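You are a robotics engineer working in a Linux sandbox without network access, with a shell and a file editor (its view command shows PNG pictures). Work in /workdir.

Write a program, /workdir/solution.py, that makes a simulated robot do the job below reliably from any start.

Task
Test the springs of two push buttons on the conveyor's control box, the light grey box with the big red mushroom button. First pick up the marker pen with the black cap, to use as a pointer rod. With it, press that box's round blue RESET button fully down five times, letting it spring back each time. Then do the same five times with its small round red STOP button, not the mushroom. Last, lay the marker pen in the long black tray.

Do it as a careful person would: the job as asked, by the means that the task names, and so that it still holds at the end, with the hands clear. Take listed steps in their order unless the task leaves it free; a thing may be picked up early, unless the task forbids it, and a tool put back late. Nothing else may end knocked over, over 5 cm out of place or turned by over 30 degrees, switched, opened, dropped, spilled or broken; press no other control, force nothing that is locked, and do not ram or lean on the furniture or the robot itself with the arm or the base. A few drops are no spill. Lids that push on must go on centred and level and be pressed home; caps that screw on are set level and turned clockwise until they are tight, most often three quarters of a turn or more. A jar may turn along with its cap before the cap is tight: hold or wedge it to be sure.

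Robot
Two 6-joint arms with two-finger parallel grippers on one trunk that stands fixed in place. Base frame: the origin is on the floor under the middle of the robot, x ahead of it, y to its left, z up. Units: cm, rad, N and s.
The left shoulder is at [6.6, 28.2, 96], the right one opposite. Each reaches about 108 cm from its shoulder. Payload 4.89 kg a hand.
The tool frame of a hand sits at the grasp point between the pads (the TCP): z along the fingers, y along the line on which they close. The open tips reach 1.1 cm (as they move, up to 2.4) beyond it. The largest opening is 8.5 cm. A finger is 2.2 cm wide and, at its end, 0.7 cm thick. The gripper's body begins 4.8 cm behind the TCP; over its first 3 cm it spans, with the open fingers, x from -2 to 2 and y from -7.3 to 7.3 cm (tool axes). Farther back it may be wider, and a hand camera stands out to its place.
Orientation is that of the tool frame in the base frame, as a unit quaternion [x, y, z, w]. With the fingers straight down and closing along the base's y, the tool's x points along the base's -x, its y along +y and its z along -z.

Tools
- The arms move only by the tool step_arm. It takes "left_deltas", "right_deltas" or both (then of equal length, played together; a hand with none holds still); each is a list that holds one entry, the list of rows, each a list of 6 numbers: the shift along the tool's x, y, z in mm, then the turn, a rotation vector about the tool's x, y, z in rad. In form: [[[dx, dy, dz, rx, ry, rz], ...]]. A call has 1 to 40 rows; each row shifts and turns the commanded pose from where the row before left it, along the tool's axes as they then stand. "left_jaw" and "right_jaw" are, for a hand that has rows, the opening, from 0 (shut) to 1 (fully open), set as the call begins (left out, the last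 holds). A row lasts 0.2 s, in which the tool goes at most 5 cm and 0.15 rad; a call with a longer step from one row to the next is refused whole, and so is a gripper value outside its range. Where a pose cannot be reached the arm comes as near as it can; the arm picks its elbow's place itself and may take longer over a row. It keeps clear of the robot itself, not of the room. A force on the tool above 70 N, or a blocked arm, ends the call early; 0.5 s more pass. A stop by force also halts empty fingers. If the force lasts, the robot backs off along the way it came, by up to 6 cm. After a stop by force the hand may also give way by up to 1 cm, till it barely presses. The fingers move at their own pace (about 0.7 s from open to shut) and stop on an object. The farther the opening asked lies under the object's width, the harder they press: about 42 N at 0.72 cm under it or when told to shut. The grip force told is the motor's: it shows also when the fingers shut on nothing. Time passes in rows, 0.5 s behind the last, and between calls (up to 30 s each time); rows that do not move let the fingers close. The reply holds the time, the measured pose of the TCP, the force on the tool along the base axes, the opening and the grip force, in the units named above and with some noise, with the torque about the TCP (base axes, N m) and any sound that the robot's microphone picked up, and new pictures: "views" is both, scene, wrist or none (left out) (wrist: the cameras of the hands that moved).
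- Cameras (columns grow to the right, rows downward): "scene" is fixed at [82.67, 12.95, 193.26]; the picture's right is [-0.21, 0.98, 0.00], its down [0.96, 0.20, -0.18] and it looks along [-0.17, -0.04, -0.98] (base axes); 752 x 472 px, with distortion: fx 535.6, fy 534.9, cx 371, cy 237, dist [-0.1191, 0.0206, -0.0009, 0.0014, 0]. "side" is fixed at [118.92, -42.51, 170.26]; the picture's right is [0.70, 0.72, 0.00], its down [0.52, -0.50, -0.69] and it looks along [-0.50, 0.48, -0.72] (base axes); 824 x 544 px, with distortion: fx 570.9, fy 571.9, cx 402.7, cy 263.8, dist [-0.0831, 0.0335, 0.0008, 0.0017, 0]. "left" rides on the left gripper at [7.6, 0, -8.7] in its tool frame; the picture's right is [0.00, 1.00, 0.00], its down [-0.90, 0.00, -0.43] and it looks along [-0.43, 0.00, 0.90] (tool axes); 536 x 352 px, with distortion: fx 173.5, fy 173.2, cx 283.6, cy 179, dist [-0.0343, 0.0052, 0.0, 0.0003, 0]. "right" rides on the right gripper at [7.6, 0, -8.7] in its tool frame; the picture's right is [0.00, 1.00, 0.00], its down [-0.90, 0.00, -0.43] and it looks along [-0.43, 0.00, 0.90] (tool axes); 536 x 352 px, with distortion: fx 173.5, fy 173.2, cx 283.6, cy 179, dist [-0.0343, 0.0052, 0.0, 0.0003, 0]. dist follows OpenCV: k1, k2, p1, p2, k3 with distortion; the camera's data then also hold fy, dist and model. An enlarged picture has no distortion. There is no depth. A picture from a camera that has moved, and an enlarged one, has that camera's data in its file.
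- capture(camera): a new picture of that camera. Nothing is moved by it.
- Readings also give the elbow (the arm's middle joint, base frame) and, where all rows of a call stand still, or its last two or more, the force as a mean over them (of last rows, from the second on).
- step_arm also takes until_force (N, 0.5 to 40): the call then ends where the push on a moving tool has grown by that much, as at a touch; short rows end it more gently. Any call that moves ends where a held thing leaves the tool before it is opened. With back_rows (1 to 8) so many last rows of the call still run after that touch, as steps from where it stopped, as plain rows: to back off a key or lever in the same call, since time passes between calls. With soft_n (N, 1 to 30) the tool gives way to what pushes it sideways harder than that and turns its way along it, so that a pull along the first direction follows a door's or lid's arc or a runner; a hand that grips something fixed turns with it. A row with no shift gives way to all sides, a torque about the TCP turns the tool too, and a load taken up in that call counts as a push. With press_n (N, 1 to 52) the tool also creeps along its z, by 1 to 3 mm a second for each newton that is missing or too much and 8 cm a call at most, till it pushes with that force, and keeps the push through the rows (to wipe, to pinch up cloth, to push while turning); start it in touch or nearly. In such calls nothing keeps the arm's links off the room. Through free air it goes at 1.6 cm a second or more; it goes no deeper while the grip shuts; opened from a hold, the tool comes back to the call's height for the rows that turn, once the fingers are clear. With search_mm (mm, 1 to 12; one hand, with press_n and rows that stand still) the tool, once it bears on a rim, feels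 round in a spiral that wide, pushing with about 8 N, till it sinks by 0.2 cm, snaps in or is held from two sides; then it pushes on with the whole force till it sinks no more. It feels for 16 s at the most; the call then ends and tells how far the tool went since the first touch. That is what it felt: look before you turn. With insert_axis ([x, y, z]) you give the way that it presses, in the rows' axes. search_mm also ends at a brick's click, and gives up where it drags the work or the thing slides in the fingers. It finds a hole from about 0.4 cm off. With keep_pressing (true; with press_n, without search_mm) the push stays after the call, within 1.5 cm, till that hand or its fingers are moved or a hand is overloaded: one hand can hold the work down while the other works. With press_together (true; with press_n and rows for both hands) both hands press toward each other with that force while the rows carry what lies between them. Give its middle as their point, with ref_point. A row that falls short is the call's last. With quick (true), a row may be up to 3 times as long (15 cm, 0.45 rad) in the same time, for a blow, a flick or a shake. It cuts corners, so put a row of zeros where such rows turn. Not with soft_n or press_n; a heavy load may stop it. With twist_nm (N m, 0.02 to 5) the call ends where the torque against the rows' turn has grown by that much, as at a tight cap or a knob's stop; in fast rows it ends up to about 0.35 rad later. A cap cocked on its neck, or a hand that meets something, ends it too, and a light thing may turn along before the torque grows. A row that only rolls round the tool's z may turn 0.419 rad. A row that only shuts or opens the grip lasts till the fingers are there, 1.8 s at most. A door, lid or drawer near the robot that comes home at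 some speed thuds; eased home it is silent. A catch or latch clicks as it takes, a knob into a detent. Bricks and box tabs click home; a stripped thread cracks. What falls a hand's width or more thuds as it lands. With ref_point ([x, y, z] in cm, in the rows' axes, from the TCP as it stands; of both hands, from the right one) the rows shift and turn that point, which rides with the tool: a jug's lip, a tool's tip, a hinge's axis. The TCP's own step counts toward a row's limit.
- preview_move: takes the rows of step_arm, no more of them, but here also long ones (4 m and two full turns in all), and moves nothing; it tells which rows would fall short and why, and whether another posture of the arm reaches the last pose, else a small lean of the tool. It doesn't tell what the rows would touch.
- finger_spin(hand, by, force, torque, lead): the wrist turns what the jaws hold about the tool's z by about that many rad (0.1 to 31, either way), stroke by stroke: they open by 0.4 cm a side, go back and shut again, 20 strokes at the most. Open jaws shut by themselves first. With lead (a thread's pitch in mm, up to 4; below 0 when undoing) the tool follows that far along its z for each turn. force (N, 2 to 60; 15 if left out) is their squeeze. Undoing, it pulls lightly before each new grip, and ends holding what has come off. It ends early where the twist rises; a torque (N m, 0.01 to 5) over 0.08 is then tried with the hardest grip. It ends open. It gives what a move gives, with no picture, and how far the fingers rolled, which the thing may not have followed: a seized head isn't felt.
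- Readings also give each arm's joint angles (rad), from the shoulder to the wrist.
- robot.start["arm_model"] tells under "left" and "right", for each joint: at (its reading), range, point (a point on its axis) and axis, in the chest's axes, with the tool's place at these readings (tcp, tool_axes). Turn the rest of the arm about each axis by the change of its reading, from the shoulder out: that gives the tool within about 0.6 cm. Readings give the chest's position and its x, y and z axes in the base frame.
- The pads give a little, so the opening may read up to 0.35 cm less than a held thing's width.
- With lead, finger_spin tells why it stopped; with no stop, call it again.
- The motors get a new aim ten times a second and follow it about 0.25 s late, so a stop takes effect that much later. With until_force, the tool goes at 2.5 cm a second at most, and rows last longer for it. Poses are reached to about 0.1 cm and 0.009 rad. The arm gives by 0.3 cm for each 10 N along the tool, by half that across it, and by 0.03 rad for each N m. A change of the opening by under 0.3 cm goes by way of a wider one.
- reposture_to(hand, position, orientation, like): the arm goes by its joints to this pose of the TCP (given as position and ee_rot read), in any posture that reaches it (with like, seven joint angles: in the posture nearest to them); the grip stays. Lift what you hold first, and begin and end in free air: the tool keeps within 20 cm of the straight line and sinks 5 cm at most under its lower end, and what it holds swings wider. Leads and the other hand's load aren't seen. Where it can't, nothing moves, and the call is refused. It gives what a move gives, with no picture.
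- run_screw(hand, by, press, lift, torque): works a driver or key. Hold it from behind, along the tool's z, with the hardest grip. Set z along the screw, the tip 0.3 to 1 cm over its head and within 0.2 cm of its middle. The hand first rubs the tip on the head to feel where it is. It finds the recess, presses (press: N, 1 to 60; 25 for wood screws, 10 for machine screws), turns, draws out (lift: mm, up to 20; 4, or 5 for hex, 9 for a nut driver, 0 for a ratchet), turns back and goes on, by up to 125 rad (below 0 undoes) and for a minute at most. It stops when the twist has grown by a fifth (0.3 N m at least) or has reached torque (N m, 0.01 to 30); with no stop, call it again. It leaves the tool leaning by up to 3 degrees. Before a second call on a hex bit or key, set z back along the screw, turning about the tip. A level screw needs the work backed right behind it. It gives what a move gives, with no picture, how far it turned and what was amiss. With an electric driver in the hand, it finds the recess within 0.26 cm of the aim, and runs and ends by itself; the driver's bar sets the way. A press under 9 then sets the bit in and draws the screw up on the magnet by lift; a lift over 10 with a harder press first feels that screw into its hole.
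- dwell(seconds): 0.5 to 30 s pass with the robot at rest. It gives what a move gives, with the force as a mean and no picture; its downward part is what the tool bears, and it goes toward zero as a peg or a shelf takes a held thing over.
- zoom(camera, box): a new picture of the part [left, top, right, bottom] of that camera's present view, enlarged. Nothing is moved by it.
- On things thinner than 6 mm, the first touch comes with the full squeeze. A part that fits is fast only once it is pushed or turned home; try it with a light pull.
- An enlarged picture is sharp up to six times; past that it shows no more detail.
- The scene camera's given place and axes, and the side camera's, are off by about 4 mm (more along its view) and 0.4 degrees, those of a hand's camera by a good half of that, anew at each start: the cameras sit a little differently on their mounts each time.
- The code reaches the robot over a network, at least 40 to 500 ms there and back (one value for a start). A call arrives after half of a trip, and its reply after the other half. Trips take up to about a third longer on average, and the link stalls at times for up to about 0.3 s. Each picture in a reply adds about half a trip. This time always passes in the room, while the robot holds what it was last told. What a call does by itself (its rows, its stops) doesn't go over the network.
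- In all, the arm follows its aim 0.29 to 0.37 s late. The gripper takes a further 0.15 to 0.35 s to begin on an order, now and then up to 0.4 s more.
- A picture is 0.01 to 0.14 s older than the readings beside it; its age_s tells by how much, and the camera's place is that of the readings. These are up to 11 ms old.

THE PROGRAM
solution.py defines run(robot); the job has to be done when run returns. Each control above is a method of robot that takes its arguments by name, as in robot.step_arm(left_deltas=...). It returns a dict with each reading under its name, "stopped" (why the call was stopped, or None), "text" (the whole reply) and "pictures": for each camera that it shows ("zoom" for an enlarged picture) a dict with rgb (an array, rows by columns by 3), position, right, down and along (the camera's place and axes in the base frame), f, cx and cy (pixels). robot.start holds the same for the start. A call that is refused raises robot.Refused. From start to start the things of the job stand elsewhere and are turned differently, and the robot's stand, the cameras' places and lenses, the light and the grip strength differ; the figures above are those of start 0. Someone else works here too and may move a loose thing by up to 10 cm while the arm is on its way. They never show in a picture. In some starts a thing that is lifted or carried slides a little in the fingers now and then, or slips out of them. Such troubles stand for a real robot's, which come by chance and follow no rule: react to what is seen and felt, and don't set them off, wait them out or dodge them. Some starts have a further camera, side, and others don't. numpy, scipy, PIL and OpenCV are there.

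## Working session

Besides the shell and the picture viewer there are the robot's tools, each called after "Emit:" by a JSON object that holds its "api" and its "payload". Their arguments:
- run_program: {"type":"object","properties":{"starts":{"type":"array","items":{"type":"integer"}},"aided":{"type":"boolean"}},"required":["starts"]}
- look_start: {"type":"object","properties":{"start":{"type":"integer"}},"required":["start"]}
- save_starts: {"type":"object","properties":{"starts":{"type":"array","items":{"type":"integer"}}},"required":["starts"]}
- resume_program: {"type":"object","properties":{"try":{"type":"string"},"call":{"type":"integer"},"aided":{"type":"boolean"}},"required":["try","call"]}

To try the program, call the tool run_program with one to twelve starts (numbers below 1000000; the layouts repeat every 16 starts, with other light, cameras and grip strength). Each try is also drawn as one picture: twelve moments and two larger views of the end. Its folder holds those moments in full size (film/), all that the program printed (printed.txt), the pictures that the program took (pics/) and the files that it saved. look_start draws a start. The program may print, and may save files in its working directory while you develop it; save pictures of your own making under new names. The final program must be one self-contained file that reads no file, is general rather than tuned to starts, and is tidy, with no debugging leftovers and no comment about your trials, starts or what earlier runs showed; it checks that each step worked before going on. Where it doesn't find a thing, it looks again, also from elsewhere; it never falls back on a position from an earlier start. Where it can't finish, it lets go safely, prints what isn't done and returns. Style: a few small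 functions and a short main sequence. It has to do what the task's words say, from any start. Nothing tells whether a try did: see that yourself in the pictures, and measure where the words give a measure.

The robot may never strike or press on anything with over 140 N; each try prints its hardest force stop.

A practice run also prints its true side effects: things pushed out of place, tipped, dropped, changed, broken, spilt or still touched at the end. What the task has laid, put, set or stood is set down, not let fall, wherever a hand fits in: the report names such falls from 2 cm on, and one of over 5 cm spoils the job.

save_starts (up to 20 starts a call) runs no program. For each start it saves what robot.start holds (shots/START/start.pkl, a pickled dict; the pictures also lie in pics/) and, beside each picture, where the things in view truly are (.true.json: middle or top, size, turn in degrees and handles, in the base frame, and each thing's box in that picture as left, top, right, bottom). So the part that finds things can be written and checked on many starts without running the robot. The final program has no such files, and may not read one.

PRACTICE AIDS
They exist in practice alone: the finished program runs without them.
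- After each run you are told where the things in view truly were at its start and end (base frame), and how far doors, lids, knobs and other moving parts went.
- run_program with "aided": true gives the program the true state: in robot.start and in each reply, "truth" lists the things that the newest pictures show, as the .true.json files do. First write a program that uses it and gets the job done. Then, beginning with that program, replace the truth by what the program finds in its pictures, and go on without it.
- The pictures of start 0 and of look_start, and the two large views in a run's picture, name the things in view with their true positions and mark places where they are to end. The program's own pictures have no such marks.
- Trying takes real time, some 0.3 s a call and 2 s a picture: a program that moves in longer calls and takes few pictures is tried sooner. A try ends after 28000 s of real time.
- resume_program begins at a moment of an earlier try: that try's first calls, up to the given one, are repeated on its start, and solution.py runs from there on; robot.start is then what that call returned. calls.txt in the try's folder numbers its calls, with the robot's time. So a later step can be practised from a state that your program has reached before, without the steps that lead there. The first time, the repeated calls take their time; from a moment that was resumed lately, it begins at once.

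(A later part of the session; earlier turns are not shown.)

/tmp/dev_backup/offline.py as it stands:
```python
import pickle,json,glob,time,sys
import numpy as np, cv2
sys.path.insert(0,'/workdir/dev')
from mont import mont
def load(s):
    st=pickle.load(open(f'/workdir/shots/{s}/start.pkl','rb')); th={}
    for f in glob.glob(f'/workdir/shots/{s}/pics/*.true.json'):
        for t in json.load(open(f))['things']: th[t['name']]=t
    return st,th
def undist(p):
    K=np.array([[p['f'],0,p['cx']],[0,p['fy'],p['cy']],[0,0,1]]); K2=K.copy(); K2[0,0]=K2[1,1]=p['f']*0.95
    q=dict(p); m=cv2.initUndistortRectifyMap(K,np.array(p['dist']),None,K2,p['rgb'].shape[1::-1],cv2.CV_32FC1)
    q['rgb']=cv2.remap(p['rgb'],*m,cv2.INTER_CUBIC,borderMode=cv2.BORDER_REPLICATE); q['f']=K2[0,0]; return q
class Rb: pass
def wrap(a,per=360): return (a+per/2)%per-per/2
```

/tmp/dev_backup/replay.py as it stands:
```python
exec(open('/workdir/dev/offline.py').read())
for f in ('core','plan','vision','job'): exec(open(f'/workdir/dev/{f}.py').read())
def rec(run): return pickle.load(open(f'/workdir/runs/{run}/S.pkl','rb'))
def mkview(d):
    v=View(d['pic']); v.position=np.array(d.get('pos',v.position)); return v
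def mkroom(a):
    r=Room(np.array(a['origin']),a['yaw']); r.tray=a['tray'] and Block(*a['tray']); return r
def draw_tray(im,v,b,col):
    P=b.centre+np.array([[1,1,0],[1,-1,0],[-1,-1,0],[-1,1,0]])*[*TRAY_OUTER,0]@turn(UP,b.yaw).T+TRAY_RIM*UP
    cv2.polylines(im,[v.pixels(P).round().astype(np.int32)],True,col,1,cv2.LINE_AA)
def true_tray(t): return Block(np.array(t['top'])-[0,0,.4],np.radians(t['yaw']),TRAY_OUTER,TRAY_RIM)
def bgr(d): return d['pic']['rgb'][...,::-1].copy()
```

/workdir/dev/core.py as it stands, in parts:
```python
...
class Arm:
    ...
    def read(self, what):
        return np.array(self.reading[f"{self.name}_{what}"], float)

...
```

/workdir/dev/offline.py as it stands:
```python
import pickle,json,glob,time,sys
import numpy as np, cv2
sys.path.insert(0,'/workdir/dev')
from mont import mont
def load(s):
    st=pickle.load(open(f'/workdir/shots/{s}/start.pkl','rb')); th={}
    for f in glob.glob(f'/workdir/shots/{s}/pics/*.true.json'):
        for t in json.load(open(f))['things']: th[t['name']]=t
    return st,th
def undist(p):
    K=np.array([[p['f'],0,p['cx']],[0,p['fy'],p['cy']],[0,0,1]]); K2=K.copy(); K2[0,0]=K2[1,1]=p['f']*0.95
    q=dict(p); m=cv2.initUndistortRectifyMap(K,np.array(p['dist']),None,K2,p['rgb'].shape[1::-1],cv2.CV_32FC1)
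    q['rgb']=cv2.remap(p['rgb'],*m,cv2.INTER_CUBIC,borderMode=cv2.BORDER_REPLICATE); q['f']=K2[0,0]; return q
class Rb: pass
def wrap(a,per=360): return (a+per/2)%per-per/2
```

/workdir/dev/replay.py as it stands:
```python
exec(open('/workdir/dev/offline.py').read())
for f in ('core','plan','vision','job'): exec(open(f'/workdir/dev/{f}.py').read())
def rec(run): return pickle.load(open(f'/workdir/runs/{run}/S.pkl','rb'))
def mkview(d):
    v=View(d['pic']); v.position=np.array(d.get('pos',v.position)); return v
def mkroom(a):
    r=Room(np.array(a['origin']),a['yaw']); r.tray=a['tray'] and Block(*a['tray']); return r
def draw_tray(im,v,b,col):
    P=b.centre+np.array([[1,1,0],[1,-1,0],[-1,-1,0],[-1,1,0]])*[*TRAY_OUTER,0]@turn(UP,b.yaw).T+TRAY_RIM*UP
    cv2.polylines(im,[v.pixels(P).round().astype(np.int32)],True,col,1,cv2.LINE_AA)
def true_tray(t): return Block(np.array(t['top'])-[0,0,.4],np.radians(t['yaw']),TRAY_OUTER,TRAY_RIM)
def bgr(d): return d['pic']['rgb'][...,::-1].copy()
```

Emit:
{"api": "run_program", "payload": {"starts": [24,25,26,27,28,29,30,31], "aided": true}}

```text
start 24: the program ran to its end; ended at 173 s after 90 calls; force stops 0; side effects: none; picture: runs/026_start24/film.png
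truly, at the start (base frame, cm): marker pen middle [52.2, -12.8, 80.9], turned 54.0 degrees; reset button middle [81.2, 21.0, 86.8], slid to -0.0 (shut 0.0, open 0.4); belt stop button middle [74.0, 21.0, 86.8], slid to -0.0 (shut 0.0, open 0.4); black parts tray top [76.7, -9.0, 80.4], turned -77.0 degrees; main switch middle [74.5, 33.5, 87.4], turned to 90.0 degrees (shut 0.0, open 90.0); kitchen scale tare button middle [71.4, 44.5, 81.9], slid to -0.0 (shut 0.0, open 0.2); emergency stop button middle [83.5, 33.5, 88.9], slid to 0.0 (shut 0.0, open 0.8); belt start button middle [74.0, 26.5, 86.8], slid to -0.0 (shut 0.0, open 0.4); belt speed dial middle [81.2, 26.5, 87.2], turned to 90.0 degrees (shut 0.0, open 180.0); kitchen scale middle [80.0, 50.0, 80.9], turned -90.0 degrees; belt direction switch middle [72.8, 15.0, 88.6], turned to -25.0 degrees (shut -25.0, open 25.0); parts tray middle [76.7, -9.0, 81.1], turned -77.0 degrees; radio module middle [58.0, -36.7, 81.5], turned -90.0 degrees; shuttle switch middle [80.3, 15.0, 88.6], turned to -25.0 degrees (shut -25.0, open 25.0); batch card middle [76.0, 69.0, 80.0], turned -5.0 degrees
truly, at the end (base frame, cm): marker pen middle [75.6, -7.6, 81.3], turned -65.0 degrees; reset button middle [81.2, 21.0, 86.8], slid to -0.0 (shut 0.0, open 0.4); belt stop button middle [74.0, 21.0, 86.8], slid to -0.0 (shut 0.0, open 0.4); black parts tray top [76.7, -9.0, 80.4], turned -77.0 degrees
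truly, parts that move: reset button slides from 0 (shut) to 4 (open) mm: -0 at the start, -0 to 4 on the way, -0 at the end; belt stop button slides from 0 (shut) to 4 (open) mm: -0 at the start, -0 to 4 on the way, -0 at the end; main switch turns from 0 (shut) to 90 (open) degrees: 90 at the start, 90 to 90 on the way, 90 at the end; kitchen scale tare button slides from 0 (shut) to 2 (open) mm: -0 at the start, -0 to -0 on the way, -0 at the end; emergency stop button slides from 0 (shut) to 8 (open) mm: 0 at the start, 0 to 0 on the way, 0 at the end; belt start button slides from 0 (shut) to 4 (open) mm: -0 at the start, -0 to -0 on the way, -0 at the end; belt speed dial turns from 0 (shut) to 180 (open) degrees: 90 at the start, 90 to 90 on the way, 90 at the end; belt direction switch turns from -25 (shut) to 25 (open) degrees: -25 at the start, -25 to -25 on the way, -25 at the end
Done.

start 25: the program ran to its end; ended at 167 s after 84 calls; force stops 0; side effects: none; picture: runs/026_start25/film.png
truly, at the start (base frame, cm): marker pen middle [50.8, 12.1, 80.9], turned 8.0 degrees; reset button middle [86.2, 16.0, 86.8], slid to -0.0 (shut 0.0, open 0.4); belt stop button middle [79.0, 16.0, 86.8], slid to -0.0 (shut 0.0, open 0.4); black parts tray top [99.0, -20.4, 93.3], turned -10.0 degrees; main switch middle [79.5, 28.5, 87.4], turned to 90.0 degrees (shut 0.0, open 90.0); kitchen scale tare button middle [76.4, 39.5, 81.9], slid to -0.0 (shut 0.0, open 0.2); belt start button middle [79.0, 21.5, 86.8], slid to -0.0 (shut 0.0, open 0.4); emergency stop button middle [88.5, 28.5, 88.9], slid to 0.0 (shut 0.0, open 0.8); belt direction switch middle [77.8, 10.0, 88.6], turned to -25.0 degrees (shut -25.0, open 25.0); belt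 speed dial middle [86.2, 21.5, 87.2], turned to 90.0 degrees (shut 0.0, open 180.0); kitchen scale middle [85.0, 45.0, 80.9], turned -90.0 degrees
truly, at the end (base frame, cm): marker pen middle [98.9, -20.7, 94.2], turned -22.0 degrees; reset button middle [86.2, 16.0, 86.8], slid to -0.0 (shut 0.0, open 0.4); belt stop button middle [79.0, 16.0, 86.8], slid to -0.0 (shut 0.0, open 0.4); black parts tray top [99.0, -20.4, 93.3], turned -10.0 degrees
truly, parts that move: reset button slides from 0 (shut) to 4 (open) mm: -0 at the start, -0 to 4 on the way, -0 at the end; belt stop button slides from 0 (shut) to 4 (open) mm: -0 at the start, -0 to 4 on the way, -0 at the end; main switch turns from 0 (shut) to 90 (open) degrees: 90 at the start, 90 to 90 on the way, 90 at the end; kitchen scale tare button slides from 0 (shut) to 2 (open) mm: -0 at the start, -0 to -0 on the way, -0 at the end; belt start button slides from 0 (shut) to 4 (open) mm: -0 at the start, -0 to -0 on the way, -0 at the end; emergency stop button slides from 0 (shut) to 8 (open) mm: 0 at the start, 0 to 0 on the way, 0 at the end; belt direction switch turns from -25 (shut) to 25 (open) degrees: -25 at the start, -25 to -25 on the way, -25 at the end; belt speed dial turns from 0 (shut) to 180 (open) degrees: 90 at the start, 90 to 90 on the way, 90 at the end
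Done.

start 26: the program ran to its end; ended at 188 s after 84 calls; force stops 0; side effects: none; picture: runs/026_start26/film.png
truly, at the start (base frame, cm): marker pen middle [59.9, 22.1, 80.9], turned 9.0 degrees; reset button middle [86.2, 21.0, 86.8], slid to -0.0 (shut 0.0, open 0.4); belt stop button middle [79.0, 21.0, 86.8], slid to -0.0 (shut 0.0, open 0.4); black parts tray top [57.0, 2.0, 80.4], turned 1.0 degrees; parts tray middle [57.0, 2.0, 81.1], turned 1.0 degrees; main switch middle [79.5, 33.5, 87.4], turned to 90.0 degrees (shut 0.0, open 90.0); kitchen scale tare button middle [76.4, 44.5, 81.9], slid to -0.0 (shut 0.0, open 0.2)
truly, at the end (base frame, cm): marker pen middle [57.6, 2.3, 81.3], turned -178.0 degrees; reset button middle [86.2, 21.0, 86.8], slid to -0.0 (shut 0.0, open 0.4); belt stop button middle [79.0, 21.0, 86.8], slid to -0.0 (shut 0.0, open 0.4); black parts tray top [57.0, 2.0, 80.4], turned 1.0 degrees; radio module middle [49.5, -40.0, 81.5], turned -90.0 degrees
truly, parts that move: reset button slides from 0 (shut) to 4 (open) mm: -0 at the start, -0 to 4 on the way, -0 at the end; belt stop button slides from 0 (shut) to 4 (open) mm: -0 at the start, -0 to 4 on the way, -0 at the end; main switch turns from 0 (shut) to 90 (open) degrees: 90 at the start, 90 to 90 on the way, 90 at the end; kitchen scale tare button slides from 0 (shut) to 2 (open) mm: -0 at the start, -0 to -0 on the way, -0 at the end; belt direction switch turns from -25 (shut) to 25 (open) degrees: -25 at the start, -25 to -25 on the way, -25 at the end; belt start button slides from 0 (shut) to 4 (open) mm: -0 at the start, -0 to -0 on the way, -0 at the end; shuttle switch turns from -25 (shut) to 25 (open) degrees: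 -25 at the start, -25 to -25 on the way, -25 at the end; belt speed dial turns from 0 (shut) to 180 (open) degrees: 90 at the start, 90 to 90 on the way, 90 at the end
Done.

start 27: the program ran to its end; ended at 652 s after 114 calls; force stops 0; side effects: marker was dropped, not set down; marker pen was let fall 12 cm into its place; picture: runs/026_start27/film.png
truly, at the start (base frame, cm): marker pen middle [64.7, -7.5, 80.9], turned -154.0 degrees; reset button middle [91.2, 21.0, 86.8], slid to -0.0 (shut 0.0, open 0.4); belt stop button middle [84.0, 21.0, 86.8], slid to -0.0 (shut 0.0, open 0.4); black parts tray top [86.9, -11.8, 80.4], turned -82.0 degrees
truly, at the end (base frame, cm): marker pen middle [91.1, 21.2, 94.1], turned -5.0 degrees; reset button middle [91.2, 21.0, 86.8], slid to -0.0 (shut 0.0, open 0.4); belt stop button middle [84.0, 21.0, 86.8], slid to -0.0 (shut 0.0, open 0.4); black parts tray top [86.9, -11.8, 80.4], turned -82.0 degrees
truly, parts that move: reset button slides from 0 (shut) to 4 (open) mm: -0 at the start, -0 to -0 on the way, -0 at the end; belt stop button slides from 0 (shut) to 4 (open) mm: -0 at the start, -0 to -0 on the way, -0 at the end; belt direction switch turns from -25 (shut) to 25 (open) degrees: -25 at the start, -25 to -25 on the way, -25 at the end; belt start button slides from 0 (shut) to 4 (open) mm: -0 at the start, -0 to -0 on the way, -0 at the end; shuttle switch turns from -25 (shut) to 25 (open) degrees: -25 at the start, -25 to -25 on the way, -25 at the end; belt speed dial turns from 0 (shut) to 180 (open) degrees: 90 at the start, 90 to 90 on the way, 90 at the end; main switch turns from 0 (shut) to 90 (open) degrees: 90 at the start, 90 to 90 on the way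, 90 at the end; emergency stop button slides from 0 (shut) to 8 (open) mm: 0 at the start, 0 to 0 on the way, 0 at the end
Trying again: the pen slipped out of the fingers
Trying again: the pen was not where it had been seen
Trying again: the pen was not where it had been seen
Trying again: the pen was not where it had been seen
Trying again: the pen was not where it had been seen
Trying again: the pen was not where it had been seen
Trying again: the pen was not where it had been seen
Trying again: the pen was not where it had been seen
Trying again: the pen was not where it had been seen
Trying again: the pen was not where it had been seen
Trying again: the pen was not where it had been seen
Trying again: the pen was not where it had been seen
Trying again: the pen was not where it had been seen
Trying again: the pen was not where it had been seen
Trying again: the pen was not where it had been seen
Not done: presses left ['RESET', 'RESET', 'RESET', 'RESET', 'RESET', 'STOP', 'STOP', 'STOP', 'STOP', 'STOP']; the pen was not seen to lie in the tray.

start 28: the program ran to its end; ended at 478 s after 93 calls; force stops 0; side effects: marker was dropped, not set down; marker pen was let fall 8 cm into its place; picture: runs/026_start28/film.png
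truly, at the start (base frame, cm): marker pen middle [50.4, 25.9, 80.9], turned -40.0 degrees; reset button middle [81.2, 21.0, 86.8], slid to -0.0 (shut 0.0, open 0.4); belt stop button middle [74.0, 21.0, 86.8], slid to -0.0 (shut 0.0, open 0.4); black parts tray top [80.5, -11.2, 80.4], turned 144.0 degrees; main switch middle [74.5, 33.5, 87.4], turned to 90.0 degrees (shut 0.0, open 90.0); belt start button middle [74.0, 26.5, 86.8], slid to -0.0 (shut 0.0, open 0.4); kitchen scale tare button middle [71.4, 44.5, 81.9], slid to -0.0 (shut 0.0, open 0.2); belt direction switch middle [72.8, 15.0, 88.6], turned to -25.0 degrees (shut -25.0, open 25.0); emergency stop button middle [83.5, 33.5, 88.9], slid to 0.0 (shut 0.0, open 0.8); belt speed dial middle [81.2, 26.5, 87.2], turned to 90.0 degrees (shut 0.0, open 180.0); shuttle switch middle [80.3, 15.0, 88.6], turned to -25.0 degrees (shut -25.0, open 25.0)
truly, at the end (base frame, cm): marker pen middle [74.1, 29.4, 87.0], turned -167.0 degrees; reset button middle [81.2, 21.0, 86.8], slid to -0.0 (shut 0.0, open 0.4); belt stop button middle [74.0, 21.0, 86.8], slid to -0.0 (shut 0.0, open 0.4); black parts tray top [80.5, -11.2, 80.4], turned 144.0 degrees; radio module middle [53.9, -40.0, 81.5], turned -90.0 degrees
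truly, parts that move: reset button slides from 0 (shut) to 4 (open) mm: -0 at the start, -0 to -0 on the way, -0 at the end; belt stop button slides from 0 (shut) to 4 (open) mm: -0 at the start, -0 to -0 on the way, -0 at the end; main switch turns from 0 (shut) to 90 (open) degrees: 90 at the start, 90 to 90 on the way, 90 at the end; belt start button slides from 0 (shut) to 4 (open) mm: -0 at the start, -0 to -0 on the way, -0 at the end; kitchen scale tare button slides from 0 (shut) to 2 (open) mm: -0 at the start, -0 to -0 on the way, -0 at the end; belt direction switch turns from -25 (shut) to 25 (open) degrees: -25 at the start, -25 to -25 on the way, -25 at the end; emergency stop button slides from 0 (shut) to 8 (open) mm: 0 at the start, 0 to 0 on the way, 0 at the end; belt speed dial turns from 0 (shut) to 180 (open) degrees: 90 at the start, 90 to 90 on the way, 90 at the end
Trying again: the pen slipped out of the fingers
Trying again: the pen was not where it had been seen
Trying again: the pen was not where it had been seen
Trying again: the pen was not where it had been seen
Trying again: the pen was not where it had been seen
Trying again: the pen was not where it had been seen
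Trying again: the pen was not where it had been seen
Trying again: the pen was not where it had been seen
Trying again: the pen was not where it had been seen
Trying again: the pen was not where it had been seen
Trying again: the pen was not where it had been seen
Trying again: the pen was not where it had been seen
Trying again: the pen was not where it had been seen
Trying again: the pen was not where it had been seen
Trying again: the pen was not where it had been seen
Not done: presses left ['RESET', 'RESET', 'RESET', 'RESET', 'RESET', 'STOP', 'STOP', 'STOP', 'STOP', 'STOP']; the pen was not seen to lie in the tray.

start 29: the program ran to its end; ended at 664 s after 199 calls; force stops 0; side effects: none; picture: runs/026_start29/film.png
truly, at the start (base frame, cm): marker pen middle [55.0, -1.1, 80.9], turned -171.0 degrees; reset button middle [91.2, 11.0, 86.8], slid to -0.0 (shut 0.0, open 0.4); belt stop button middle [84.0, 11.0, 86.8], slid to -0.0 (shut 0.0, open 0.4); black parts tray top [78.4, -22.9, 80.4], turned -39.0 degrees; main switch middle [84.5, 23.5, 87.4], turned to 90.0 degrees (shut 0.0, open 90.0); parts tray middle [78.4, -22.9, 81.1], turned -39.0 degrees; kitchen scale tare button middle [81.4, 34.5, 81.9], slid to -0.0 (shut 0.0, open 0.2); belt start button middle [84.0, 16.5, 86.8], slid to -0.0 (shut 0.0, open 0.4); radio module middle [53.6, -50.0, 81.5], turned -90.0 degrees; emergency stop button middle [93.5, 23.5, 88.9], slid to 0.0 (shut 0.0, open 0.8); belt direction switch middle [82.8, 5.0, 88.6], turned to -25.0 degrees (shut -25.0, open 25.0)
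truly, at the end (base frame, cm): marker pen middle [78.1, -22.8, 81.4], turned 116.0 degrees; reset button middle [91.2, 11.0, 86.8], slid to -0.0 (shut 0.0, open 0.4); belt stop button middle [84.0, 11.0, 86.8], slid to -0.0 (shut 0.0, open 0.4); black parts tray top [78.4, -22.9, 80.4], turned -39.0 degrees; radio module middle [53.6, -50.0, 81.5], turned -90.0 degrees
truly, parts that move: reset button slides from 0 (shut) to 4 (open) mm: -0 at the start, -0 to 4 on the way, -0 at the end; belt stop button slides from 0 (shut) to 4 (open) mm: -0 at the start, -0 to 4 on the way, -0 at the end; main switch turns from 0 (shut) to 90 (open) degrees: 90 at the start, 90 to 90 on the way, 90 at the end; kitchen scale tare button slides from 0 (shut) to 2 (open) mm: -0 at the start, -0 to -0 on the way, -0 at the end; belt start button slides from 0 (shut) to 4 (open) mm: -0 at the start, -0 to -0 on the way, -0 at the end; emergency stop button slides from 0 (shut) to 8 (open) mm: 0 at the start, 0 to 0 on the way, 0 at the end; belt direction switch turns from -25 (shut) to 25 (open) degrees: -25 at the start, -25 to -25 on the way, -25 at the end; shuttle switch turns from -25 (shut) to 25 (open) degrees: -25 at the start, -25 to -25 on the way, -25 at the end
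Trying again: the pen slipped out of the fingers
Trying again: the pen was not found
Trying again: the pen was not found
Trying again: the pen was not found
Trying again: the pen was not found
Trying again: the pen slipped out of the fingers
Trying again: RESET cannot be pressed with this grip
Trying again: the pen slipped out of the fingers
Done.

start 30: the program ran to its end; ended at 183 s after 84 calls; force stops 0; side effects: none; picture: runs/026_start30/film.png
truly, at the start (base frame, cm): marker pen middle [60.5, 14.0, 80.9], turned -57.0 degrees; reset button middle [81.2, 16.0, 86.8], slid to -0.0 (shut 0.0, open 0.4); belt stop button middle [74.0, 16.0, 86.8], slid to -0.0 (shut 0.0, open 0.4); black parts tray top [67.9, -22.8, 80.4], turned 62.0 degrees; parts tray middle [67.9, -22.8, 81.1], turned 62.0 degrees; belt direction switch middle [72.8, 10.0, 88.6], turned to -25.0 degrees (shut -25.0, open 25.0); shuttle switch middle [80.3, 10.0, 88.6], turned to -25.0 degrees (shut -25.0, open 25.0); main switch middle [74.5, 28.5, 87.4], turned to 90.0 degrees (shut 0.0, open 90.0); belt start button middle [74.0, 21.5, 86.8], slid to -0.0 (shut 0.0, open 0.4)
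truly, at the end (base frame, cm): marker pen middle [67.5, -22.6, 81.3], turned -118.0 degrees; reset button middle [81.2, 16.0, 86.8], slid to -0.0 (shut 0.0, open 0.4); belt stop button middle [74.0, 16.0, 86.8], slid to -0.0 (shut 0.0, open 0.4); black parts tray top [67.9, -22.8, 80.4], turned 62.0 degrees; radio module middle [46.5, -45.0, 81.5], turned -90.0 degrees
truly, parts that move: reset button slides from 0 (shut) to 4 (open) mm: -0 at the start, -0 to 4 on the way, -0 at the end; belt stop button slides from 0 (shut) to 4 (open) mm: -0 at the start, -0 to 4 on the way, -0 at the end; belt direction switch turns from -25 (shut) to 25 (open) degrees: -25 at the start, -25 to -25 on the way, -25 at the end; shuttle switch turns from -25 (shut) to 25 (open) degrees: -25 at the start, -25 to -25 on the way, -25 at the end; main switch turns from 0 (shut) to 90 (open) degrees: 90 at the start, 90 to 90 on the way, 90 at the end; belt start button slides from 0 (shut) to 4 (open) mm: -0 at the start, -0 to -0 on the way, -0 at the end; belt speed dial turns from 0 (shut) to 180 (open) degrees: 90 at the start, 90 to 90 on the way, 90 at the end; emergency stop button slides from 0 (shut) to 8 (open) mm: 0 at the start, 0 to 0 on the way, 0 at the end
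Done.

start 31: the program ran to its end; ended at 236 s after 98 calls; force stops 0; side effects: none; picture: runs/026_start31/film.png
truly, at the start (base frame, cm): marker pen middle [57.7, -16.5, 80.9], turned 61.0 degrees; reset button middle [91.2, 11.0, 86.8], slid to -0.0 (shut 0.0, open 0.4); belt stop button middle [84.0, 11.0, 86.8], slid to -0.0 (shut 0.0, open 0.4); black parts tray top [90.9, -19.3, 80.4], turned -23.0 degrees
truly, at the end (base frame, cm): marker pen middle [85.2, -17.4, 81.3], turned -59.0 degrees; reset button middle [91.2, 11.0, 86.8], slid to -0.0 (shut 0.0, open 0.4); belt stop button middle [84.0, 11.0, 86.8], slid to -0.0 (shut 0.0, open 0.4); black parts tray top [90.9, -19.3, 80.4], turned -23.0 degrees
truly, parts that move: reset button slides from 0 (shut) to 4 (open) mm: -0 at the start, -0 to 4 on the way, -0 at the end; belt stop button slides from 0 (shut) to 4 (open) mm: -0 at the start, -0 to 4 on the way, -0 at the end; belt direction switch turns from -25 (shut) to 25 (open) degrees: -25 at the start, -25 to -25 on the way, -25 at the end; belt start button slides from 0 (shut) to 4 (open) mm: -0 at the start, -0 to -0 on the way, -0 at the end; shuttle switch turns from -25 (shut) to 25 (open) degrees: -25 at the start, -25 to -25 on the way, -25 at the end; belt speed dial turns from 0 (shut) to 180 (open) degrees: 90 at the start, 90 to 90 on the way, 90 at the end; main switch turns from 0 (shut) to 90 (open) degrees: 90 at the start, 90 to 90 on the way, 90 at the end; emergency stop button slides from 0 (shut) to 8 (open) mm: 0 at the start, 0 to 0 on the way, 0 at the end
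Trying again: the pen slipped out of the fingers
Done.
```

```bash
cd /workdir; cp /tmp/final_v1.py solution.py; for s in 27 28 29 31; do echo == $s; grep -v "press_n\|see_tray\|see_box" runs/026_start$s/log.txt | awk '/see_grip/{g++; if(g>1)next} !/see_grip/{g=0} {print}' | cut -c1-190 | sed 's/stopped in row \([0-9]*\) ([a-z]* hand): the force on the tool change.\{0,2\}/TOUCH@\1 /; s/0.32941176470588235/narrow/; s/0.47058823529411764/wide/' | sed -n '7,'$([ $s = 29 ] && echo 44 || echo 16)p; done; grep -c INJECTED runs/026_*/log.txt
```

```text
== 27
>>> INJECTED carry 0.65 [89.43, 20.94, 106.64] 0.02
>>> Trying again: the pen slipped out of the fingers
#21 see_pen scene 0.42 err [0.8, -44.07, -0.46] -76.7 pitch 0.0 true [91.1, 21.2, 94.1] -5.0 90 at [91.9, -22.9, 93.6] [0.14, -0.99, 0.0] (4.0s)
#22 see_pen side 0.47 err [0.1, -32.72, -0.46] 106.1 pitch -0.0 true [91.1, 21.2, 94.1] -5.0 90 at [91.2, -11.5, 93.6] [-0.19, 0.98, -0.0] (4.7s)
  #23 t=113.9 right 26 {'right_jaw': wide} p=[91.14, -12.56, 102.37] F=[0.3, -0.1, 1.0] w=4.02   [91.1, 21.2, 94.1] 
#24 see_pen right 0.43 err [0.64, -34.03, -0.46] 87.9 pitch 0.0 true [91.1, 21.2, 94.1] -5.0 90 at [91.7, -12.8, 93.6] [0.12, 0.99, 0.0] (2.2s)
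>>> Trying again: the pen was not where it had been seen
#27 see_pen scene 0.42 err [-0.23, -36.83, -0.46] -94.2 pitch 0.0 true [91.1, 21.2, 94.1] -5.0 90 at [90.9, -15.6, 93.6] [-0.16, -0.99, 0.0] (4.5s)
#28 see_pen side 0.47 err [0.12, -33.65, -0.46] 105.8 pitch 0.0 true [91.1, 21.2, 94.1] -5.0 90 at [91.2, -12.5, 93.6] [-0.19, 0.98, 0.0] (5.7s)
  #29 t=146.2 right 26 {'right_jaw': wide} p=[91.36, -13.28, 102.46] F=[-0.4, -0.1, 0.5] w=4.02   [91.1, 21.2, 94.1] 
== 28
>>> INJECTED carry 0.48 [74.66, 22.01, 100.94] 0.01
>>> Trying again: the pen slipped out of the fingers
#22 see_pen scene 0.76 err [-0.02, -0.11, -0.5] 1.0 pitch -0.0 true [74.1, 29.4, 87.0] -167.0 90 at [74.1, 29.3, 86.5] [-0.97, -0.24, -0.0] (9.3s)
  #23 t=110.0 left 19 {'left_jaw': wide} p=[68.95, 28.01, 95.32] F=[0.3, -0.1, -0.2] w=4.04   [74.1, 29.4, 87.0] 
#24 see_pen left 0.27 err [0.14, -2.22, -0.49] 101.0 pitch -0.5 true [74.1, 29.4, 87.0] -167.0 90 at [74.2, 27.2, 86.5] [0.41, -0.91, -0.01] (4.2s)
>>> Trying again: the pen was not where it had been seen
#27 see_pen scene 0.76 err [-0.02, -0.11, -0.5] 1.0 pitch -0.0 true [74.1, 29.4, 87.0] -167.0 90 at [74.1, 29.3, 86.5] [-0.97, -0.24, -0.0] (3.7s)
  #28 t=135.3 left 19 {'left_jaw': wide} p=[68.85, 28.16, 95.36] F=[-0.3, -0.6, 1.0] w=4.04   [74.1, 29.4, 87.0] 
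#29 see_pen left 0.28 err [-0.05, -1.99, -0.48] 100.9 pitch 0.1 true [74.1, 29.4, 87.0] -167.0 90 at [74.1, 27.4, 86.5] [0.41, -0.91, 0.0] (2.2s)
>>> Trying again: the pen was not where it had been seen
== 29
>>> INJECTED carry 0.87 [89.24, 10.96, 104.15] 0.01
>>> Trying again: the pen slipped out of the fingers
#21 see_pen scene 0.38 err [0.24, -0.09, -1.01] 1.8 pitch 0.0 true [88.3, 11.7, 87.9] -21.0 159 at [88.5, 11.6, 86.9] [0.94, -0.33, 0.0] (10.3s)
#22 see_pen side 0.33 err [-1.3, -50.71, -7.01] 165.7 pitch 0.0 true [88.3, 11.7, 87.9] -21.0 159 at [87.0, -39.0, 80.9] [-0.82, 0.58, 0.0] (3.3s)
#24 see_pen left 0.26 err [-0.33, -51.74, -7.01] 168.9 pitch -0.0 true [88.3, 11.7, 87.9] -21.0 159 at [88.0, -40.0, 80.9] [-0.85, 0.53, -0.0] (2.8s)
#27 see_pen left 0.28 err [3.21, -38.2, 5.89] 99.4 pitch -0.0 true [88.3, 11.7, 87.9] -21.0 159 at [91.5, -26.5, 93.8] [0.2, 0.98, -0.0] (2.9s)
#30 see_pen right 0.25 err [-11.96, -22.86, -7.01] -179.1 pitch 0.0 true [88.3, 11.7, 87.9] -21.0 159 at [76.3, -11.2, 80.9] [-0.94, 0.34, 0.0] (1.7s)
#33 see_pen right 0.24 err [-5.02, -49.75, -7.01] 60.0 pitch -0.0 true [88.3, 11.7, 87.9] -21.0 159 at [83.3, -38.0, 80.9] [0.78, 0.63, -0.0] (2.6s)
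>>> Trying again: the pen was not found
#36 see_pen scene 0.38 err [0.22, -0.08, -1.01] 1.7 pitch 0.0 true [88.3, 11.7, 87.9] -21.0 159 at [88.5, 11.6, 86.9] [0.94, -0.33, 0.0] (5.5s)
#37 see_pen side 0.33 err [-1.11, -50.53, -7.01] 167.8 pitch 0.0 true [88.3, 11.7, 87.9] -21.0 159 at [87.2, -38.8, 80.9] [-0.84, 0.55, 0.0] (2.6s)
#39 see_pen left 0.27 err [-0.3, -51.66, -7.01] 170.3 pitch -0.0 true [88.3, 11.7, 87.9] -21.0 159 at [88.0, -40.0, 80.9] [-0.86, 0.51, -0.0] (2.8s)
#42 see_pen left 0.31 err [3.19, -38.0, 5.89] 99.0 pitch -0.0 true [88.3, 11.7, 87.9] -21.0 159 at [91.5, -26.3, 93.8] [0.21, 0.98, -0.0] (4.1s)
#45 see_pen right 0.22 err [-8.23, -47.15, -7.01] -26.9 pitch -0.0 true [88.3, 11.7, 87.9] -21.0 159 at [80.1, -35.5, 80.9] [0.67, -0.74, -0.0] (3.9s)
#48 see_pen right 0.43 err [-0.0, 1.04, -1.01] 6.7 pitch 0.0 true [88.3, 11.7, 87.9] -21.0 159 at [88.3, 12.7, 86.9] [0.97, -0.25, 0.0] (3.7s)
>>> Trying again: the pen was not found
#51 see_pen scene 0.38 err [0.24, -0.08, -1.01] 1.8 pitch 0.0 true [88.3, 11.7, 87.9] -21.0 159 at [88.5, 11.6, 86.9] [0.94, -0.33, 0.0] (4.6s)
#52 see_pen side 0.33 err [-1.11, -50.53, -7.01] 167.8 pitch -0.0 true [88.3, 11.7, 87.9] -21.0 159 at [87.2, -38.8, 80.9] [-0.84, 0.55, -0.0] (2.6s)
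#54 see_pen left 0.27 err [-0.61, -51.65, -7.01] 167.7 pitch -0.0 true [88.3, 11.7, 87.9] -21.0 159 at [87.7, -40.0, 80.9] [-0.84, 0.55, -0.0] (2.8s)
#57 see_pen left 0.29 err [-0.96, -51.61, -7.01] 166.8 pitch 0.0 true [88.3, 11.7, 87.9] -21.0 159 at [87.3, -39.9, 80.9] [-0.83, 0.56, 0.0] (3.1s)
#60 see_pen right 0.25 err [-11.28, -23.39, -7.01] 179.7 pitch -0.0 true [88.3, 11.7, 87.9] -21.0 159 at [77.0, -11.7, 80.9] [-0.93, 0.36, -0.0] (2.2s)
#63 see_pen right 0.44 err [-0.07, 0.89, -1.01] 6.0 pitch 0.0 true [88.3, 11.7, 87.9] -21.0 159 at [88.2, 12.6, 86.9] [0.97, -0.26, 0.0] (3.7s)
>>> Trying again: the pen was not found
#66 see_pen scene 0.38 err [0.24, -0.09, -1.01] 1.8 pitch 0.0 true [88.3, 11.7, 87.9] -21.0 159 at [88.5, 11.6, 86.9] [0.94, -0.33, 0.0] (5.5s)
#67 see_pen side 0.33 err [-1.3, -50.71, -7.01] 165.7 pitch 0.0 true [88.3, 11.7, 87.9] -21.0 159 at [87.0, -39.0, 80.9] [-0.82, 0.58, 0.0] (3.3s)
#69 see_pen left 0.25 err [-0.56, -51.64, -7.01] 167.2 pitch -0.0 true [88.3, 11.7, 87.9] -21.0 159 at [87.7, -39.9, 80.9] [-0.83, 0.56, -0.0] (4.4s)
#72 see_pen left 0.31 err [3.11, -37.98, 5.89] 99.2 pitch 0.0 true [88.3, 11.7, 87.9] -21.0 159 at [91.4, -26.3, 93.8] [0.2, 0.98, 0.0] (4.6s)
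#75 see_pen right 0.24 err [9.96, 43.1, -7.01] 147.7 pitch 0.0 true [88.3, 11.7, 87.9] -21.0 159 at [98.3, 54.8, 80.9] [-0.6, 0.8, 0.0] (3.6s)
#78 see_pen right 0.44 err [-0.01, 0.94, -1.01] 5.9 pitch 0.0 true [88.3, 11.7, 87.9] -21.0 159 at [88.3, 12.6, 86.9] [0.97, -0.26, 0.0] (5.4s)
>>> Trying again: the pen was not found
#81 see_pen scene 0.38 err [0.22, -0.07, -1.01] 1.6 pitch 0.0 true [88.3, 11.7, 87.9] -21.0 159 at [88.5, 11.6, 86.9] [0.94, -0.33, 0.0] (4.4s)
#82 see_pen side 0.33 err [-1.3, -50.71, -7.01] 165.7 pitch 0.0 true [88.3, 11.7, 87.9] -21.0 159 at [87.0, -39.0, 80.9] [-0.82, 0.58, 0.0] (4.9s)
#84 see_pen left 0.30 err [-0.39, -51.45, -7.01] 169.9 pitch -0.0 true [88.3, 11.7, 87.9] -21.0 159 at [87.9, -39.7, 80.9] [-0.86, 0.52, -0.0] (5.2s)
#87 see_pen left 0.30 err [2.95, -38.94, 5.89] -57.8 pitch 0.0 true [88.3, 11.7, 87.9] -21.0 159 at [91.2, -27.2, 93.8] [0.19, -0.98, 0.0] (5.4s)
#90 see_pen right 0.36 err [-8.2, -2.86, -1.01] 46.3 pitch 0.0 true [88.3, 11.7, 87.9] -21.0 159 at [80.1, 8.8, 86.9] [0.9, 0.43, 0.0] (6.5s)
#93 see_pen right 0.45 err [0.04, 0.92, -1.01] 5.1 pitch 0.0 true [88.3, 11.7, 87.9] -21.0 159 at [88.3, 12.6, 86.9] [0.96, -0.27, 0.0] (4.9s)
  #95 t=413.2 right 34 {'right_jaw': wide} p=[86.67, 13.24, 95.59] F=[1.2, -0.3, -0.3] w=4.01   [88.3, 11.7, 87.9] 
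#96 see_pen right 0.64 err [-0.14, -0.53, -0.45] -0.9 pitch -0.0 true [88.3, 11.7, 87.9] -21.0 159 at [88.2, 11.2, 87.4] [0.93, -0.37, -0.0] (1.9s)
== 31
>>> INJECTED carry 0.84 [69.0, -6.73, 95.33] 0.01
>>> Trying again: the pen slipped out of the fingers
#22 see_pen scene 0.64 err [-0.02, -0.11, -0.48] -0.9 pitch -0.0 true [65.7, -11.2, 80.9] 77.0 0 at [65.7, -11.3, 80.4] [0.24, 0.97, -0.0] (9.1s)
  #23 t=108.0 right 23 {'right_jaw': wide} p=[65.36, -12.36, 89.18] F=[0.4, 0.2, 0.7] w=4.0   [65.7, -11.2, 80.9] 
#24 see_pen right 0.73 err [-0.12, 0.19, -0.28] -1.2 pitch 0.1 true [65.7, -11.2, 80.9] 77.0 0 at [65.6, -11.0, 80.6] [0.24, 0.97, 0.0] (2.0s)
  #26 t=117.3 right 34 {'until_force': 4} p=[65.52, -11.59, 82.41] F=[0.2, 0.5, 0.5] w=4.08  TOUCH@24 65.7, -11.2, 80.9] 
  #28 t=120.9 right 4 {'right_jaw': 0.0} p=[65.54, -11.51, 82.59] F=[0.5, -0.1, -0.1] w=1.65   [65.7, -11.2, 80.9] 
#29 see_grip right 0.37 err along 0.05 back -0.07 y -0.08 tilt est 0.7 true 1 yaw 76.0 | slide -0.34 lean 39.4 end 1 (0.6s)
  #90 t=221.7 right 31 {'until_force': 3} p=[85.11, -16.84, 82.99] F=[0.8, -1.1, 0.8] w=1.65  TOUCH@23 85.3, -17.4, 81.3] 
  #91 t=223.5 right 4 {'right_jaw': narrow} p=[85.09, -16.81, 83.29] F=[0.4, 0.8, 0.5] w=2.77   [85.2, -17.4, 81.3] 
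runs/026_start24/log.txt:1
runs/026_start25/log.txt:1
runs/026_start26/log.txt:1
runs/026_start27/log.txt:1
runs/026_start28/log.txt:1
runs/026_start29/log.txt:1
runs/026_start30/log.txt:1
runs/026_start31/log.txt:1
```

```bash
cd /workdir; cat > dev/t19.py <<'E'
exec(open('/workdir/dev/replay.py').read())
a=[d for d in rec('026_start28') if d['fn']=='see_pen' and d['n']==24][0]
b=[d for d in rec('026_start29') if d['fn']=='see_pen' and d['n']==96][0]
c=[d for d in rec('026_start27') if d['fn']=='see_pen' and d['n']==22][0]
ims=[cv2.resize(bgr(d),(int(d['pic']['rgb'].shape[1]*420/d['pic']['rgb'].shape[0]),420)) for d in (a,b,c)]
cv2.imwrite('/workdir/dev/o4.png',np.hstack(ims))
E
python dev/t19.py
```

```text
(no output)
```

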